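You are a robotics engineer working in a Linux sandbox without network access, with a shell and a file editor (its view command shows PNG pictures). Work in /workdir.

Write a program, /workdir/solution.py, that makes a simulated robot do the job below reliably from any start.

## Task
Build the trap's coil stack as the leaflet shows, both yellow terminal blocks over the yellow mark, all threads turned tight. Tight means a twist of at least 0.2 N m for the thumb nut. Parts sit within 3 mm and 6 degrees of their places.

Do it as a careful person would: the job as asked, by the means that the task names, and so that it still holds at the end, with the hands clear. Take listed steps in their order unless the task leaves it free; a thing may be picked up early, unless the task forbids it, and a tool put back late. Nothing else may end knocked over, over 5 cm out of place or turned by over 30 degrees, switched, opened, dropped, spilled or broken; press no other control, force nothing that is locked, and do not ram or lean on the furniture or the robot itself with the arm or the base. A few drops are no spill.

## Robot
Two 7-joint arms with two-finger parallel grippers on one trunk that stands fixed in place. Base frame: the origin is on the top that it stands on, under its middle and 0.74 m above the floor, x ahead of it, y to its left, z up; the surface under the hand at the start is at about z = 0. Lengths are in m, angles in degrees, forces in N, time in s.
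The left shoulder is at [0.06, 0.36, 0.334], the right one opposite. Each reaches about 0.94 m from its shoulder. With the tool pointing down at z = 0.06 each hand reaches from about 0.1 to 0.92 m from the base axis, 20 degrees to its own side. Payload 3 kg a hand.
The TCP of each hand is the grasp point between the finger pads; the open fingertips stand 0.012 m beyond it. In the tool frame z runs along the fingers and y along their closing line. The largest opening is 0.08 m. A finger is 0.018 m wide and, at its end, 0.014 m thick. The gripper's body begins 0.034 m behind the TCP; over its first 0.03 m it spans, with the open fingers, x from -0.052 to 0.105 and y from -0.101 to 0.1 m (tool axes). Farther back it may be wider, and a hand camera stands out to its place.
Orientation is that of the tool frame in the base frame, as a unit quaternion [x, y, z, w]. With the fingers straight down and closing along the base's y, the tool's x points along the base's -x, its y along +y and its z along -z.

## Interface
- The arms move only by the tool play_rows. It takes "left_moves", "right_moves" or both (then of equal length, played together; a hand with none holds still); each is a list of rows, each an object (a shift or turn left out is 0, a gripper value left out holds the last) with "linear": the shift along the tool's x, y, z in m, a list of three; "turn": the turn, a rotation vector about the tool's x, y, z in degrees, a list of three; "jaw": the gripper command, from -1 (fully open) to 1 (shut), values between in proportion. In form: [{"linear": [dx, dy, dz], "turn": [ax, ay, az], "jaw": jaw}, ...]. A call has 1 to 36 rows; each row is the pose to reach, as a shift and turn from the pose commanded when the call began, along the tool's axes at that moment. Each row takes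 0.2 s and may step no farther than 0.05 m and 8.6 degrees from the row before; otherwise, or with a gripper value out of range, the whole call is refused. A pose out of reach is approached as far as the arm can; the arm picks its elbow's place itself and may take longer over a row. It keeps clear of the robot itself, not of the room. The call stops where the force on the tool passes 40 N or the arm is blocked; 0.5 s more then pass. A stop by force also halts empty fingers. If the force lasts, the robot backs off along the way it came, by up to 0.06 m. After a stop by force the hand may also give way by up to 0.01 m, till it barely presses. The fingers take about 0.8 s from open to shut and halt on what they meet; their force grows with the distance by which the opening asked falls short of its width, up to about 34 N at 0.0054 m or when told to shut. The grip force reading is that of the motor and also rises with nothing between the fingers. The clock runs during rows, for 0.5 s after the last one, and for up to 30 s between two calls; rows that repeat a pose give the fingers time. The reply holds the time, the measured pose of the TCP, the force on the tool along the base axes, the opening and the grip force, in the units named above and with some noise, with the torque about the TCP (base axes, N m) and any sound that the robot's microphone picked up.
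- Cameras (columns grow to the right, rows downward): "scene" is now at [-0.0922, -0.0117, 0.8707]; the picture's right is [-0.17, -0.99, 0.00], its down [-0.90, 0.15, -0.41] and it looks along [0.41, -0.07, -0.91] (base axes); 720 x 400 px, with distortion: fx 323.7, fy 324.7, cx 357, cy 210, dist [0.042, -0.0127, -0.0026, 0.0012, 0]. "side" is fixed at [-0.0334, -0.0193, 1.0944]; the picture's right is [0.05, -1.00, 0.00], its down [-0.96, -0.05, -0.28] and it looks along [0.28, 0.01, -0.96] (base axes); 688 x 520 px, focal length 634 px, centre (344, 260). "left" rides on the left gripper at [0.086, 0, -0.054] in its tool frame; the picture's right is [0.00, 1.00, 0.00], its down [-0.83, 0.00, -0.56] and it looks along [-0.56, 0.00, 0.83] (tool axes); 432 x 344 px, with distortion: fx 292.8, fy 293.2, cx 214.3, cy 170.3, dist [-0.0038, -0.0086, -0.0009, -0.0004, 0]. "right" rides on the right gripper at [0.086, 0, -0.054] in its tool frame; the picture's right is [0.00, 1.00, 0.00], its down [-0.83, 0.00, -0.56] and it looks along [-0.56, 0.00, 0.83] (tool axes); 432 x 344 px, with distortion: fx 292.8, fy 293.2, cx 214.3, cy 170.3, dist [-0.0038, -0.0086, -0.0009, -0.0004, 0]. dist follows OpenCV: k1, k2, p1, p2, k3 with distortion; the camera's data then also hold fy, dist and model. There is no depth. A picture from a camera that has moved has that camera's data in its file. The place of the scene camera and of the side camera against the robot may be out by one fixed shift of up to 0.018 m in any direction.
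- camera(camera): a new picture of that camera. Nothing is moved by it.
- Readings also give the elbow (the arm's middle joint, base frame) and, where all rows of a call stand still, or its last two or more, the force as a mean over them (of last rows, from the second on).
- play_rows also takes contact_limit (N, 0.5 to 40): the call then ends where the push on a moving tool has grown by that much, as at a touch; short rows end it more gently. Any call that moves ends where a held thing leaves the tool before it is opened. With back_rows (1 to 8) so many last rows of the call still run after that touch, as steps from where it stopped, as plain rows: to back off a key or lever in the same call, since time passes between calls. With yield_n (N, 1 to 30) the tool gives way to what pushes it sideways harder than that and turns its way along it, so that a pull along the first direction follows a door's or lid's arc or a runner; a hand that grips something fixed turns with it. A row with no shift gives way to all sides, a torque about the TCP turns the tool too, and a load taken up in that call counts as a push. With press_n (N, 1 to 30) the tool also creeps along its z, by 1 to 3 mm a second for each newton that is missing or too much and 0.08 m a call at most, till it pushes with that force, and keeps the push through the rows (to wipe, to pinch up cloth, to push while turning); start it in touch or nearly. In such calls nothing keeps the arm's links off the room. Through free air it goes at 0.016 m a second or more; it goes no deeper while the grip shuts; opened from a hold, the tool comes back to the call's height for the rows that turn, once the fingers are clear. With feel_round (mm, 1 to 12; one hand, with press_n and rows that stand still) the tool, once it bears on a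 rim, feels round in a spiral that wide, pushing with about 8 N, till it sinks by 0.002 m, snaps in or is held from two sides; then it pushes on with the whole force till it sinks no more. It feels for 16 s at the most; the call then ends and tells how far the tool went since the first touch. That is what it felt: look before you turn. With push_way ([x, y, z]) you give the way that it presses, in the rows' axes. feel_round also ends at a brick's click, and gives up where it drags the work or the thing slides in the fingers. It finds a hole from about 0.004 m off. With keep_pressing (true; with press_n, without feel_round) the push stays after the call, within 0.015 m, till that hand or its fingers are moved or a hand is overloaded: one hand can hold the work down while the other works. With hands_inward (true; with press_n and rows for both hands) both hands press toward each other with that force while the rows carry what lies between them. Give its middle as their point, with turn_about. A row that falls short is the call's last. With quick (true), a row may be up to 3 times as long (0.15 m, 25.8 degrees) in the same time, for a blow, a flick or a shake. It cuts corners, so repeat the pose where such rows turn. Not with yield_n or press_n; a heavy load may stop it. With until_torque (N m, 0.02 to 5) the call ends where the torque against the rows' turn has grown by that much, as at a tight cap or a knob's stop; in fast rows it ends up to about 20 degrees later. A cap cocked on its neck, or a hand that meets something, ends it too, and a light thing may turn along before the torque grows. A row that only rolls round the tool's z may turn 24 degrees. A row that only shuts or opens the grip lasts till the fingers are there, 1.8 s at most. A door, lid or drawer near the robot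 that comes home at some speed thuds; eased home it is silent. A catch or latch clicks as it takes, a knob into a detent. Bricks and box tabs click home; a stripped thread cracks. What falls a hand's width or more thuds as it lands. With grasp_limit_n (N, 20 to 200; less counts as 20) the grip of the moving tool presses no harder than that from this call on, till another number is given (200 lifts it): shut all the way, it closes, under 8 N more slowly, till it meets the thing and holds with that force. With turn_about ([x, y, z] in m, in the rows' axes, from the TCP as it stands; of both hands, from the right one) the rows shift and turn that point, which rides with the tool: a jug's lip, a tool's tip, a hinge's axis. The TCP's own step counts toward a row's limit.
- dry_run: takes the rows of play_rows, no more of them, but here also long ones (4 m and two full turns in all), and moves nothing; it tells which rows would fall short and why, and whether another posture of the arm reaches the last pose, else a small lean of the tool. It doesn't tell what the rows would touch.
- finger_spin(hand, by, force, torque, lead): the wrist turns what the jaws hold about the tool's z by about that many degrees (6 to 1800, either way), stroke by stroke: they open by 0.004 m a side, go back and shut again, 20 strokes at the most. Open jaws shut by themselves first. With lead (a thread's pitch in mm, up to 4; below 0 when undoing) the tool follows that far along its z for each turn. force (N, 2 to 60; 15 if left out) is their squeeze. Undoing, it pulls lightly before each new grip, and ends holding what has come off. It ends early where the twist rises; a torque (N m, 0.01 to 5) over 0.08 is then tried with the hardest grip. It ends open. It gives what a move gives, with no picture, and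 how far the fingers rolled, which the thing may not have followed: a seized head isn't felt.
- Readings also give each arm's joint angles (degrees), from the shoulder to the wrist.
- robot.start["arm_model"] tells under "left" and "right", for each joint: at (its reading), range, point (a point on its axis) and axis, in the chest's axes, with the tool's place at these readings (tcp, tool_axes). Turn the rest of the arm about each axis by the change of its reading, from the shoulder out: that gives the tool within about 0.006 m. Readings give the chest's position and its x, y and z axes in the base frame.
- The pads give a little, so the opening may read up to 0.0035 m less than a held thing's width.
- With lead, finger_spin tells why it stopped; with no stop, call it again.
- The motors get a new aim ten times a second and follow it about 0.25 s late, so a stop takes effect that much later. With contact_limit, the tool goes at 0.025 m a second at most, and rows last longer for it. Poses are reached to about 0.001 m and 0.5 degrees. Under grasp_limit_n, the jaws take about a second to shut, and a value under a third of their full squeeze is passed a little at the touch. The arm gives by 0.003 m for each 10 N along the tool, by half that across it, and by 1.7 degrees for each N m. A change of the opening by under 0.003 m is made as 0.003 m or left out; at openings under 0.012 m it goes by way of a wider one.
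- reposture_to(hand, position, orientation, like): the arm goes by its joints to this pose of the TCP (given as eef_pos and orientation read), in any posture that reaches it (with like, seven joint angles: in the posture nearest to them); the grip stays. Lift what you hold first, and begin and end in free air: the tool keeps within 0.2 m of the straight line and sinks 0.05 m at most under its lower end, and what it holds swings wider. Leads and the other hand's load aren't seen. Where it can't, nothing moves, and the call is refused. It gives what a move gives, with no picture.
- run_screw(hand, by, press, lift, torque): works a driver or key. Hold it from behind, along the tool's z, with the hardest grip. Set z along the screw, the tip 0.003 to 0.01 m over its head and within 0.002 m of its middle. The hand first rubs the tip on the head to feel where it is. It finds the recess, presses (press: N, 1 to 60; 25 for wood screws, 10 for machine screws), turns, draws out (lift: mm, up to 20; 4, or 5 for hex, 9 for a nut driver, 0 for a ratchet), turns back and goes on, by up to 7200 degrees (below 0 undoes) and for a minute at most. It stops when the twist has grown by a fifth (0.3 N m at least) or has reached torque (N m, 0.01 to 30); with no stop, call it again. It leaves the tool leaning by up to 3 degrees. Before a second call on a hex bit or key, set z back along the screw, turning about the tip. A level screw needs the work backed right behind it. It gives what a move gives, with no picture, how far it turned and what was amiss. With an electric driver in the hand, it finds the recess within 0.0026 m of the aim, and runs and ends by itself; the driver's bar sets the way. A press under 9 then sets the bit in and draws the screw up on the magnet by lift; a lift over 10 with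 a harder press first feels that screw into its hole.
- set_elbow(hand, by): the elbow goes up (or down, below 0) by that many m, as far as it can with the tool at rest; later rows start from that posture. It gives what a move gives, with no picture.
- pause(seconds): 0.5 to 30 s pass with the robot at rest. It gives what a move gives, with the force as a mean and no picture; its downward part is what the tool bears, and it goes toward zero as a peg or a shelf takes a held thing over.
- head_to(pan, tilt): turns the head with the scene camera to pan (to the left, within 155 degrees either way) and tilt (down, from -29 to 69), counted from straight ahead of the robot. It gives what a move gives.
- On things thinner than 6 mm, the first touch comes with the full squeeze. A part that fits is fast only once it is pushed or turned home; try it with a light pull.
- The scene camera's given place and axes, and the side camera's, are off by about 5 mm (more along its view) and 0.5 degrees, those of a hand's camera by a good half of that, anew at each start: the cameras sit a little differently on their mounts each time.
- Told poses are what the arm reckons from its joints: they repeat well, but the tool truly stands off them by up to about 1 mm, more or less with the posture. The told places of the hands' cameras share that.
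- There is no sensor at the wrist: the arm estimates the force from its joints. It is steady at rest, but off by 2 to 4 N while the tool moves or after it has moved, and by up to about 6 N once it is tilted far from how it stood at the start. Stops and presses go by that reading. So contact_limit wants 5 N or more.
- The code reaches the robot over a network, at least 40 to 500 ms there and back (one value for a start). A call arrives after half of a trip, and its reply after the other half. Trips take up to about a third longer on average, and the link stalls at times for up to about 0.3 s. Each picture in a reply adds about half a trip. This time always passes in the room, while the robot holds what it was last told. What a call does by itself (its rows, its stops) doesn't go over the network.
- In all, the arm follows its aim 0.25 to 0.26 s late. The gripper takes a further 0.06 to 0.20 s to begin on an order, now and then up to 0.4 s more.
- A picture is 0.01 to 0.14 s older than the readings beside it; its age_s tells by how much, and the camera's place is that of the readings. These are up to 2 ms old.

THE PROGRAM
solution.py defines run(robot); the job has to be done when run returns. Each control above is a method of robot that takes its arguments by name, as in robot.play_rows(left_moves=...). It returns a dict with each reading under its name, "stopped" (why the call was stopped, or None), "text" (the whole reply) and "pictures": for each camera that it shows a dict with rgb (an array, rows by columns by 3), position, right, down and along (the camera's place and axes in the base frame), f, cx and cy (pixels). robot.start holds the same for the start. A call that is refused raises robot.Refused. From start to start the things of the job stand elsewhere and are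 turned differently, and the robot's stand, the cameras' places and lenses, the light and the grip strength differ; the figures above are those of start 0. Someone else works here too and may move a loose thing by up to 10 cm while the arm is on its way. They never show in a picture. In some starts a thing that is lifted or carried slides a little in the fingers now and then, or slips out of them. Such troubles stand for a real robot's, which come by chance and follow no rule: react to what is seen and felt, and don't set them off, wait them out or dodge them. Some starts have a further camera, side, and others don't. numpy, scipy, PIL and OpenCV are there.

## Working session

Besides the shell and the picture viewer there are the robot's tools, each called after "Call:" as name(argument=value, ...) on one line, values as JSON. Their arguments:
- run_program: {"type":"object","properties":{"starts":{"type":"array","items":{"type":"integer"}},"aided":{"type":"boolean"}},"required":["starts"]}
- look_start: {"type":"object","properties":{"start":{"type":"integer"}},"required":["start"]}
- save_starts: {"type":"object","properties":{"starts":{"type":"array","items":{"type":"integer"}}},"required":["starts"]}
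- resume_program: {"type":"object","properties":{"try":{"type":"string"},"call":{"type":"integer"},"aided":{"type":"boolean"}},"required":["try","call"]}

Start 0 reads:
time_s: 0.0
left_eef_pos: [0.5493, 0.1421, 0.3779]
left_orientation: [0.0, 1.0, 0.0, 0.0]
left_contact_force: [0.0, 0.0, 0.0]
left_wrist_torque: [0.0, 0.0, 0.0]
left_finger_gap: 0.0799
left_finger_force: 0.1
left_joint angles: [19.3, -3.9, 4.5, 116.3, 0.3, 67.6, 23.8]
left_elbow: [0.1149, 0.3341, 0.655]
right_eef_pos: [0.4596, -0.2978, 0.3624]
right_orientation: [0.001, 1.0, 0.002, 0.0]
right_contact_force: [0.0, 0.0, 0.0]
right_wrist_torque: [0.0, 0.0, 0.0]
right_finger_gap: 0.0799
right_finger_force: 0.1
right_joint angles: [3.6, -26.6, 4.7, 141.0, 2.5, 65.5, 6.8]
right_elbow: [-0.008, -0.3579, 0.6531]
chest position: [-0.0001, 0.0002, 0.334]
chest axes: [[1.0, 0.0, 0.0], [0.0, 1.0, 0.0], [0.0, 0.0, 1.0]]
head pan, tilt: [-9.8, 65.6]
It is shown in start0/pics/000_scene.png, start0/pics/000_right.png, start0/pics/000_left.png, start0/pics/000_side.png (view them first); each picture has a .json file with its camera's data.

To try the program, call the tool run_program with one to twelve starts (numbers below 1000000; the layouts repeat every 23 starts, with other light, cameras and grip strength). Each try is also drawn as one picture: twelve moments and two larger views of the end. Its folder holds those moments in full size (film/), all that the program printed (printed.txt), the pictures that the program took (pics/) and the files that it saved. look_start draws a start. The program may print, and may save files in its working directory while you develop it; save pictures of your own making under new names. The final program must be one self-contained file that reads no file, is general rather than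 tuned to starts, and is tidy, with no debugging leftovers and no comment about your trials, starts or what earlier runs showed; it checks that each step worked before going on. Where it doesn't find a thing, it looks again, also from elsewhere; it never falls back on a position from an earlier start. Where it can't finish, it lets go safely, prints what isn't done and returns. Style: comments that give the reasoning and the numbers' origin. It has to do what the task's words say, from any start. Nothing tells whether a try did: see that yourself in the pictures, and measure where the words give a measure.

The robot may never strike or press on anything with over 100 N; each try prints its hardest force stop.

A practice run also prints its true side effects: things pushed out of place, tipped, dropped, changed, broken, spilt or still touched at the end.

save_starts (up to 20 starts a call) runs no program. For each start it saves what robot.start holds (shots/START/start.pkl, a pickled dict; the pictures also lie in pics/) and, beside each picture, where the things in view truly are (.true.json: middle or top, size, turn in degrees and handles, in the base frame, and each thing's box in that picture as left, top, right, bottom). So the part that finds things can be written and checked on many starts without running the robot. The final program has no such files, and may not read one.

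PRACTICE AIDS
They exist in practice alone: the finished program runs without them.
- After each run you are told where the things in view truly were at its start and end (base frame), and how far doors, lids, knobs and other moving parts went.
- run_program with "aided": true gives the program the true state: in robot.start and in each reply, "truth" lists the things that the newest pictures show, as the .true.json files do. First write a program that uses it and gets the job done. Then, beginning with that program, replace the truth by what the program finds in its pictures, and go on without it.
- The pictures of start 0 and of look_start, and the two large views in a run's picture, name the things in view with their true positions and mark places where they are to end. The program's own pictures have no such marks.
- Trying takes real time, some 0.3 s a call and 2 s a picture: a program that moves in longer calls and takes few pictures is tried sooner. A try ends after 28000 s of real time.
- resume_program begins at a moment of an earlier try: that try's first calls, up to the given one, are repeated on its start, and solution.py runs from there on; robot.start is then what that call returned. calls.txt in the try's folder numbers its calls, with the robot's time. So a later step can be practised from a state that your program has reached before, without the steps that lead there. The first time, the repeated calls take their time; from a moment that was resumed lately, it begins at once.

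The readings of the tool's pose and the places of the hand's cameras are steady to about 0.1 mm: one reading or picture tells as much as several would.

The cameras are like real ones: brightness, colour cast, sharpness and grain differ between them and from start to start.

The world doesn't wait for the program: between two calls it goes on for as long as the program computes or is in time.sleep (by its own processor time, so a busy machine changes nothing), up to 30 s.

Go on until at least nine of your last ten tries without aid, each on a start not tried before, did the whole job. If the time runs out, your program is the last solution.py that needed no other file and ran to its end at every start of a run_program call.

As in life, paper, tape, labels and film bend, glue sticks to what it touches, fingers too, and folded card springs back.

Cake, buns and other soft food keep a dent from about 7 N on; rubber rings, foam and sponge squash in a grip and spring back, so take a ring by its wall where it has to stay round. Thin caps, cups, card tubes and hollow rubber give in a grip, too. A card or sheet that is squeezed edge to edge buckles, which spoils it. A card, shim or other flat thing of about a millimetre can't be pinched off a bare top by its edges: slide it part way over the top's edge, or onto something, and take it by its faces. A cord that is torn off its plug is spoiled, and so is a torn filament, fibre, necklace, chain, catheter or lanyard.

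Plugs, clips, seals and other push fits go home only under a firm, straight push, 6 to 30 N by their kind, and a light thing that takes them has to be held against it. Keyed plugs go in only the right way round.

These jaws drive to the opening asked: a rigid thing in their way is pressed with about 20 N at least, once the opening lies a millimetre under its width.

```bash
cd /workdir; ls -laR . | head -50; cat start0/pics/*.json | head -200
```

```text
.:
total 16
drwxr-xr-x  4 agent agent 4096 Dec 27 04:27 .
drwxr-xr-x 22 root  root  4096 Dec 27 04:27 ..
drwxr-xr-x  2 agent agent 4096 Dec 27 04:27 pics
drwxr-xr-x  3 agent agent 4096 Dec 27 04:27 start0

./pics:
total 8
drwxr-xr-x 2 agent agent 4096 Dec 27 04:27 .
drwxr-xr-x 4 agent agent 4096 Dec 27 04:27 ..

./start0:
total 12
drwxr-xr-x 3 agent agent 4096 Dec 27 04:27 .
drwxr-xr-x 4 agent agent 4096 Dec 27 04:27 ..
drwxr-xr-x 2 agent agent 4096 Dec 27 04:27 pics

./start0/pics:
total 1300
drwxr-xr-x 2 agent agent   4096 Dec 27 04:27 .
drwxr-xr-x 3 agent agent   4096 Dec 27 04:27 ..
-rw-r--r-- 1 agent agent    271 Jan  1  1970 000_left.json
-rw-r--r-- 1 agent agent 156276 Jan  1  1970 000_left.png
-rw-r--r-- 1 agent agent    276 Jan  1  1970 000_right.json
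-rw-r--r-- 1 agent agent 191062 Jan  1  1970 000_right.png
-rw-r--r-- 1 agent agent    279 Jan  1  1970 000_scene.json
-rw-r--r-- 1 agent agent 409908 Jan  1  1970 000_scene.png
-rw-r--r-- 1 agent agent    200 Jan  1  1970 000_side.json
-rw-r--r-- 1 agent agent 539518 Jan  1  1970 000_side.png
{"position": [0.4637, 0.1418, 0.4325], "right": [-0.0008, 1.0, -0.0006], "down": [0.827, 0.001, 0.5621], "along": [0.5621, 0.0, -0.827], "f": 292.8, "cx": 214.3, "cy": 170.3, "fy": 293.2, "dist": [-0.0038, -0.0086, -0.0009, -0.0004, 0], "model": "radial", "age_s": 0.038}{"position": [0.3736, -0.2976, 0.4168], "right": [0.0011, 1.0, 0.0021], "down": [0.8267, -0.0021, 0.5627], "along": [0.5627, 0.0012, -0.8267], "f": 292.8, "cx": 214.3, "cy": 170.3, "fy": 293.2, "dist": [-0.0038, -0.0086, -0.0009, -0.0004, 0], "model": "radial", "age_s": 0.04}{"position": [-0.0922, -0.0117, 0.8707], "right": [-0.1699, -0.9855, 0.0], "down": [-0.8976, 0.1547, -0.4127], "along": [0.4067, -0.0701, -0.9109], "f": 323.7, "cx": 357.0, "cy": 210.0, "fy": 324.7, "dist": [0.042, -0.0127, -0.0026, 0.0012, 0], "model": "radial", "age_s": 0.024}{"position": [-0.0334, -0.0193, 1.0944], "right": [0.0518, -0.9987, 0.0], "down": [-0.9593, -0.0497, -0.2779], "along": [0.2775, 0.0144, -0.9606], "f": 634.0, "cx": 344.0, "cy": 260.0, "age_s": 0.025}
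```

View /workdir/start0/pics/000_scene.png

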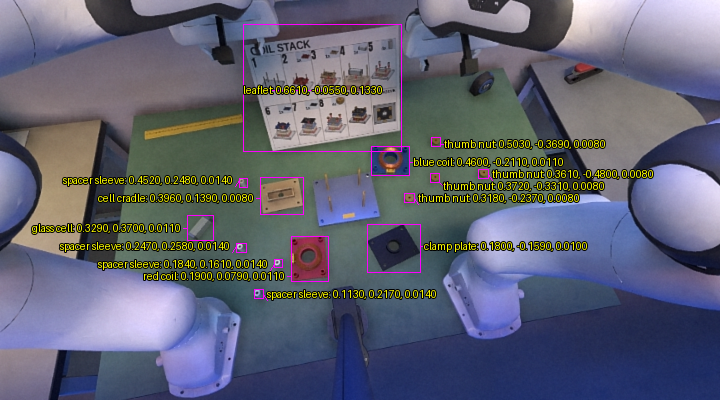

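View /workdir/start0/pics/000_side.png

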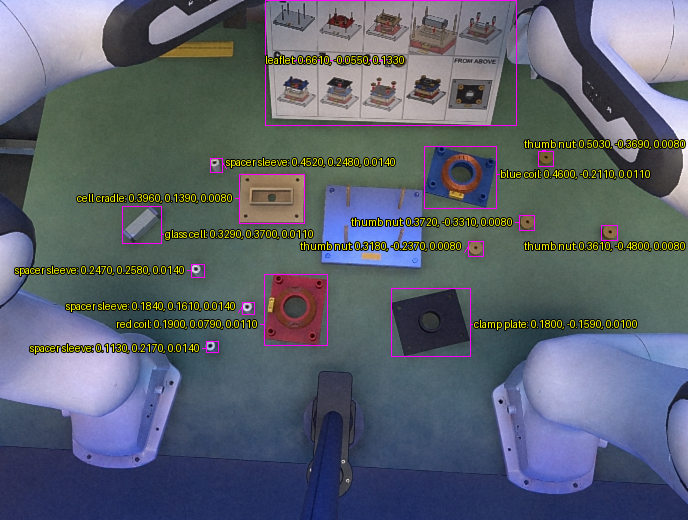

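View /workdir/start0/pics/000_left.png

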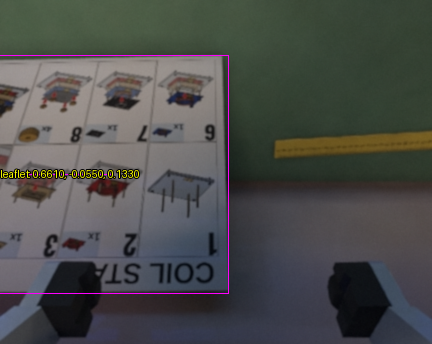

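View /workdir/start0/pics/000_right.png

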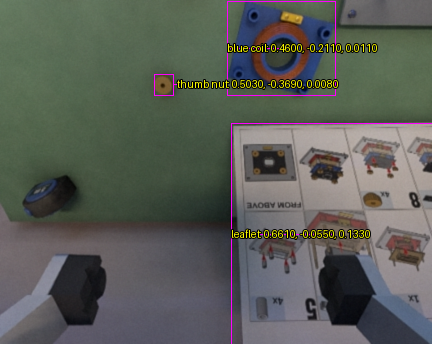

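Call:
save_starts(starts=[0,1,2,3,4,5,6,7,8,9,10,11])

```text
shots/0: start.pkl, pics/000_scene.true.json, pics/000_right.true.json, pics/000_left.true.json, pics/000_side.true.json
shots/1: start.pkl, pics/000_scene.true.json, pics/000_right.true.json, pics/000_left.true.json, pics/000_side.true.json
shots/2: start.pkl, pics/000_scene.true.json, pics/000_right.true.json, pics/000_left.true.json, pics/000_side.true.json
shots/3: start.pkl, pics/000_scene.true.json, pics/000_right.true.json, pics/000_left.true.json, pics/000_side.true.json
shots/4: start.pkl, pics/000_scene.true.json, pics/000_right.true.json, pics/000_left.true.json, pics/000_side.true.json
shots/5: start.pkl, pics/000_scene.true.json, pics/000_right.true.json, pics/000_left.true.json, pics/000_side.true.json
shots/6: start.pkl, pics/000_scene.true.json, pics/000_right.true.json, pics/000_left.true.json, pics/000_side.true.json
shots/7: start.pkl, pics/000_scene.true.json, pics/000_right.true.json, pics/000_left.true.json, pics/000_side.true.json
shots/8: start.pkl, pics/000_scene.true.json, pics/000_right.true.json, pics/000_left.true.json, pics/000_side.true.json
shots/9: start.pkl, pics/000_scene.true.json, pics/000_right.true.json, pics/000_left.true.json, pics/000_side.true.json
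shots/10: start.pkl, pics/000_scene.true.json, pics/000_right.true.json, pics/000_left.true.json, pics/000_side.true.json
shots/11: start.pkl, pics/000_scene.true.json, pics/000_right.true.json, pics/000_left.true.json, pics/000_side.true.json
```

```bash
cd /workdir; nproc; free -g; python3 -c "import sys,numpy,scipy,cv2,PIL;print(sys.version,numpy.__version__,scipy.__version__,cv2.__version__,PIL.__version__)"; pip list 2>/dev/null | head -50
```

```text
2
               total        used        free      shared  buff/cache   available
Mem:               3           0           3           0           0           3
Swap:              0           0           0
3.13.15 (main, Aug  5 2026, 12:25:43) [GCC 15.3.0] 2.3.5 1.16.1 4.12.0 12.3.0
```

Call:
save_starts(starts=[12,13,14,15,16,17,18,19,20,21,22])

```text
shots/12: start.pkl, pics/000_scene.true.json, pics/000_right.true.json, pics/000_left.true.json, pics/000_side.true.json
shots/13: start.pkl, pics/000_scene.true.json, pics/000_right.true.json, pics/000_left.true.json, pics/000_side.true.json
shots/14: start.pkl, pics/000_scene.true.json, pics/000_right.true.json, pics/000_left.true.json, pics/000_side.true.json
shots/15: start.pkl, pics/000_scene.true.json, pics/000_right.true.json, pics/000_left.true.json, pics/000_side.true.json
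shots/16: start.pkl, pics/000_scene.true.json, pics/000_right.true.json, pics/000_left.true.json, pics/000_side.true.json
shots/17: start.pkl, pics/000_scene.true.json, pics/000_right.true.json, pics/000_left.true.json, pics/000_side.true.json
shots/18: start.pkl, pics/000_scene.true.json, pics/000_right.true.json, pics/000_left.true.json, pics/000_side.true.json
shots/19: start.pkl, pics/000_scene.true.json, pics/000_right.true.json, pics/000_left.true.json, pics/000_side.true.json
shots/20: start.pkl, pics/000_scene.true.json, pics/000_right.true.json, pics/000_left.true.json, pics/000_side.true.json
shots/21: start.pkl, pics/000_scene.true.json, pics/000_right.true.json, pics/000_left.true.json, pics/000_side.true.json
shots/22: start.pkl, pics/000_scene.true.json, pics/000_right.true.json, pics/000_left.true.json, pics/000_side.true.json
```

```bash
cd /workdir; ls shots/0 shots/0/pics; cat shots/0/pics/000_scene.true.json; echo; python3 -c "
import pickle
d=pickle.load(open('shots/0/start.pkl','rb'))
for k,v in d.items():
    if k=='pictures':
        for c,p in v.items(): print(c,{a:(b if a!='rgb' else b.shape) for a,b in p.items()})
    else: print(k,repr(v))
"
```

```text
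shots/0:
pics
start.pkl

shots/0/pics:
000_left.json
000_left.png
000_left.true.json
000_right.json
000_right.png
000_right.true.json
000_scene.json
000_scene.png
000_scene.true.json
000_side.json
000_side.png
000_side.true.json
{"time_s": 0.0, "things": [{"name": "red coil", "centre": [0.19, 0.079, 0.011], "size": [0.118, 0.096, 0.022], "yaw": 177.0, "tilt": 0, "foot_top_z": [0.0, 0.022], "box": [291, 236, 328, 281]}, {"name": "blue coil", "centre": [0.46, -0.211, 0.011], "size": [0.118, 0.096, 0.022], "yaw": -102.0, "tilt": 0, "foot_top_z": [0.0, 0.022], "box": [371, 146, 409, 175]}, {"name": "cell cradle", "centre": [0.396, 0.139, 0.008], "size": [0.118, 0.096, 0.016], "yaw": -87.0, "tilt": 0, "foot_top_z": [0.0, 0.016], "box": [260, 177, 303, 214]}, {"name": "glass cell", "centre": [0.329, 0.37, 0.011], "size": [0.07, 0.022, 0.022], "yaw": 140.0, "tilt": 0, "foot_top_z": [0.0, 0.022], "box": [187, 215, 213, 240]}, {"name": "clamp plate", "centre": [0.18, -0.159, 0.01], "size": [0.118, 0.096, 0.019], "yaw": -74.0, "tilt": 0, "foot_top_z": [0.0, 0.019], "box": [367, 224, 420, 272]}, {"name": "spacer sleeve", "centre": [0.113, 0.217, 0.014], "size": [0.016, 0.016, 0.028], "yaw": 60.0, "tilt": 0, "foot_top_z": [0.0, 0.028], "box": [254, 289, 263, 298]}, {"name": "spacer sleeve", "centre": [0.184, 0.161, 0.014], "size": [0.016, 0.016, 0.028], "yaw": -23.0, "tilt": 0, "foot_top_z": [0.0, 0.028], "box": [274, 259, 282, 267]}, {"name": "spacer sleeve", "centre": [0.452, 0.248, 0.014], "size": [0.016, 0.016, 0.028], "yaw": -130.0, "tilt": 0, "foot_top_z": [0.0, 0.028], "box": [239, 178, 247, 187]}, {"name": "spacer sleeve", "centre": [0.247, 0.258, 0.014], "size": [0.016, 0.016, 0.028], "yaw": -50.0, "tilt": 0, "foot_top_z": [0.0, 0.028], "box": [236, 243, 246, 252]}, {"name":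 "thumb nut", "centre": [0.361, -0.48, 0.008], "size": [0.026, 0.026, 0.015], "yaw": -22.0, "tilt": 0, "foot_top_z": [0.0, 0.015], "box": [478, 169, 488, 178]}, {"name": "thumb nut", "centre": [0.318, -0.237, 0.008], "size": [0.026, 0.026, 0.015], "yaw": 8.0, "tilt": 0, "foot_top_z": [0.0, 0.015], "box": [404, 193, 414, 202]}, {"name": "thumb nut", "centre": [0.503, -0.369, 0.008], "size": [0.026, 0.026, 0.015], "yaw": -6.0, "tilt": 0, "foot_top_z": [0.0, 0.015], "box": [431, 137, 440, 146]}, {"name": "thumb nut", "centre": [0.372, -0.331, 0.008], "size": [0.026, 0.026, 0.015], "yaw": 15.0, "tilt": 0, "foot_top_z": [0.0, 0.015], "box": [430, 173, 439, 182]}, {"name": "leaflet", "centre": [0.661, -0.055, 0.133], "size": [0.42, 0.193, 0.265], "yaw": -89.0, "tilt": 0, "foot_top_z": [0.0, 0.265], "box": [243, 24, 401, 151]}]}
stopped None
text 'time_s: 0.0\nleft_eef_pos: [0.5493, 0.1421, 0.3779]\nleft_orientation: [0.0, 1.0, 0.0, 0.0]\nleft_contact_force: [0.0, 0.0, 0.0]\nleft_wrist_torque: [0.0, 0.0, 0.0]\nleft_finger_gap: 0.0799\nleft_finger_force: 0.1\nleft_joint angles: [19.3, -3.9, 4.5, 116.3, 0.3, 67.6, 23.8]\nleft_elbow: [0.1149, 0.3341, 0.655]\nright_eef_pos: [0.4596, -0.2978, 0.3624]\nright_orientation: [0.001, 1.0, 0.002, 0.0]\nright_contact_force: [0.0, 0.0, 0.0]\nright_wrist_torque: [0.0, 0.0, 0.0]\nright_finger_gap: 0.0799\nright_finger_force: 0.1\nright_joint angles: [3.6, -26.6, 4.7, 141.0, 2.5, 65.5, 6.8]\nright_elbow: [-0.008, -0.3579, 0.6531]\nchest position: [-0.0001, 0.0002, 0.334]\nchest axes: [[1.0, 0.0, 0.0], [0.0, 1.0, 0.0], [0.0, 0.0, 1.0]]\nhead pan, tilt: [-9.8, 65.6]'
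time_s 0.0
left_eef_pos [0.5493, 0.1421, 0.3779]
left_orientation [0.0, 1.0, 0.0, 0.0]
left_contact_force [0.0, 0.0, 0.0]
left_wrist_torque [0.0, 0.0, 0.0]
left_finger_gap 0.0799
left_finger_force 0.1
left_joint angles [19.3, -3.9, 4.5, 116.3, 0.3, 67.6, 23.8]
left_elbow [0.1149, 0.3341, 0.655]
right_eef_pos [0.4596, -0.2978, 0.3624]
right_orientation [0.001, 1.0, 0.002, 0.0]
right_contact_force [0.0, 0.0, 0.0]
right_wrist_torque [0.0, 0.0, 0.0]
right_finger_gap 0.0799
right_finger_force 0.1
right_joint angles [3.6, -26.6, 4.7, 141.0, 2.5, 65.5, 6.8]
right_elbow [-0.008, -0.3579, 0.6531]
chest position [-0.0001, 0.0002, 0.334]
chest axes [[1.0, 0.0, 0.0], [0.0, 1.0, 0.0], [0.0, 0.0, 1.0]]
head pan, tilt [-9.8, 65.6]
scene {'position': array([-0.0922, -0.0117,  0.8707]), 'right': array([-0.1699, -0.9855,  0.    ]), 'down': array([-0.8976,  0.1547, -0.4127]), 'along': array([ 0.4067, -0.0701, -0.9109]), 'f': 323.7, 'cx': 357.0, 'cy': 210.0, 'fy': 324.7, 'dist': array([ 0.042 , -0.0127, -0.0026,  0.0012,  0.    ]), 'model': 'radial', 'age_s': 0.024, 'rgb': (400, 720, 3)}
right {'position': array([ 0.3736, -0.2976,  0.4168]), 'right': array([0.0011, 1.    , 0.0021]), 'down': array([ 0.8267, -0.0021,  0.5627]), 'along': array([ 0.5627,  0.0012, -0.8267]), 'f': 292.8, 'cx': 214.3, 'cy': 170.3, 'fy': 293.2, 'dist': array([-0.0038, -0.0086, -0.0009, -0.0004,  0.    ]), 'model': 'radial', 'age_s': 0.04, 'rgb': (344, 432, 3)}
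left {'position': array([0.4637, 0.1418, 0.4325]), 'right': array([-8.e-04,  1.e+00, -6.e-04]), 'down': array([0.827 , 0.001 , 0.5621]), 'along': array([ 0.5621,  0.    , -0.827 ]), 'f': 292.8, 'cx': 214.3, 'cy': 170.3, 'fy': 293.2, 'dist': array([-0.0038, -0.0086, -0.0009, -0.0004,  0.    ]), 'model': 'radial', 'age_s': 0.038, 'rgb': (344, 432, 3)}
side {'position': array([-0.0334, -0.0193,  1.0944]), 'right': array([ 0.0518, -0.9987,  0.    ]), 'down': array([-0.9593, -0.0497, -0.2779]), 'along': array([ 0.2775,  0.0144, -0.9606]), 'f': 634.0, 'cx': 344.0, 'cy': 260.0, 'age_s': 0.025, 'rgb': (520, 688, 3)}
arm_model {'left': {'at': [19.34, -3.87, 4.54, 116.26, 0.33, 67.62, 23.77], 'range': [[-164.0, 164.0], [-99.0, 99.0], [-164.0, 164.0], [6.0, 174.0], [-164.0, 164.0], [-33.0, 179.0], [-209.0, 119.0]], 'point': [[0.06, 0.36, 0.0], [0.06, 0.36, 0.0], [0.0399, 0.3671, 0.3153], [0.1152, 0.3337, 0.3209], [0.4687, 0.1776, 0.2508], [0.4687, 0.1776, 0.2508], [0.5492, 0.1422, 0.1438]], 'axis': [[0.0, 0.0, -1.0], [0.3312, 0.9435, 0.0], [0.0636, -0.0223, -0.9977], [0.4047, 0.9144, 0.0053], [-0.8463, 0.3723, 0.3811], [0.4027, 0.9153, -0.0001], [0.0003, -0.0001, 1.0]], 'slides': [False, False, False, False, False, False, False], 'tcp': [0.5492, 0.1422, 0.0438], 'tool_axes': [[-1.0, -0.0004, 0.0003], [-0.0004, 1.0, 0.0001], [-0.0003, 0.0001, -1.0]]}, 'right': {'at': [3.59, -26.63, 4.68, 141.03, 2.49, 65.5, 6.83], 'range': [[-164.0, 164.0], [-99.0, 99.0], [-164.0, 164.0], [6.0, 174.0], [-164.0, 164.0], [-33.0, 179.0], [-209.0, 119.0]], 'point': [[0.06, -0.36, 0.0], [0.06, -0.36, 0.0], [-0.0814, -0.3689, 0.2825], [-0.0084, -0.3576, 0.3194], [0.3721, -0.3087, 0.2354], [0.3721, -0.3087, 0.2354], [0.4596, -0.298, 0.1285]], 'axis': [[0.0, 0.0, 1.0], [-0.0626, 0.998, 0.0], [-0.4473, -0.0281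, 0.8939], [-0.1352, 0.9901, -0.0366], [0.9038, 0.1081, -0.4141], [-0.1175, 0.9931, 0.003], [0.0004, 0.003, -1.0]], 'slides': [False, False, False, False, False, False, False], 'tcp': [0.4596, -0.2977, 0.0285], 'tool_axes': [[-1.0, 0.0014, -0.0004], [0.0014, 1.0, 0.003], [0.0004, 0.003, -1.0]]}}
```

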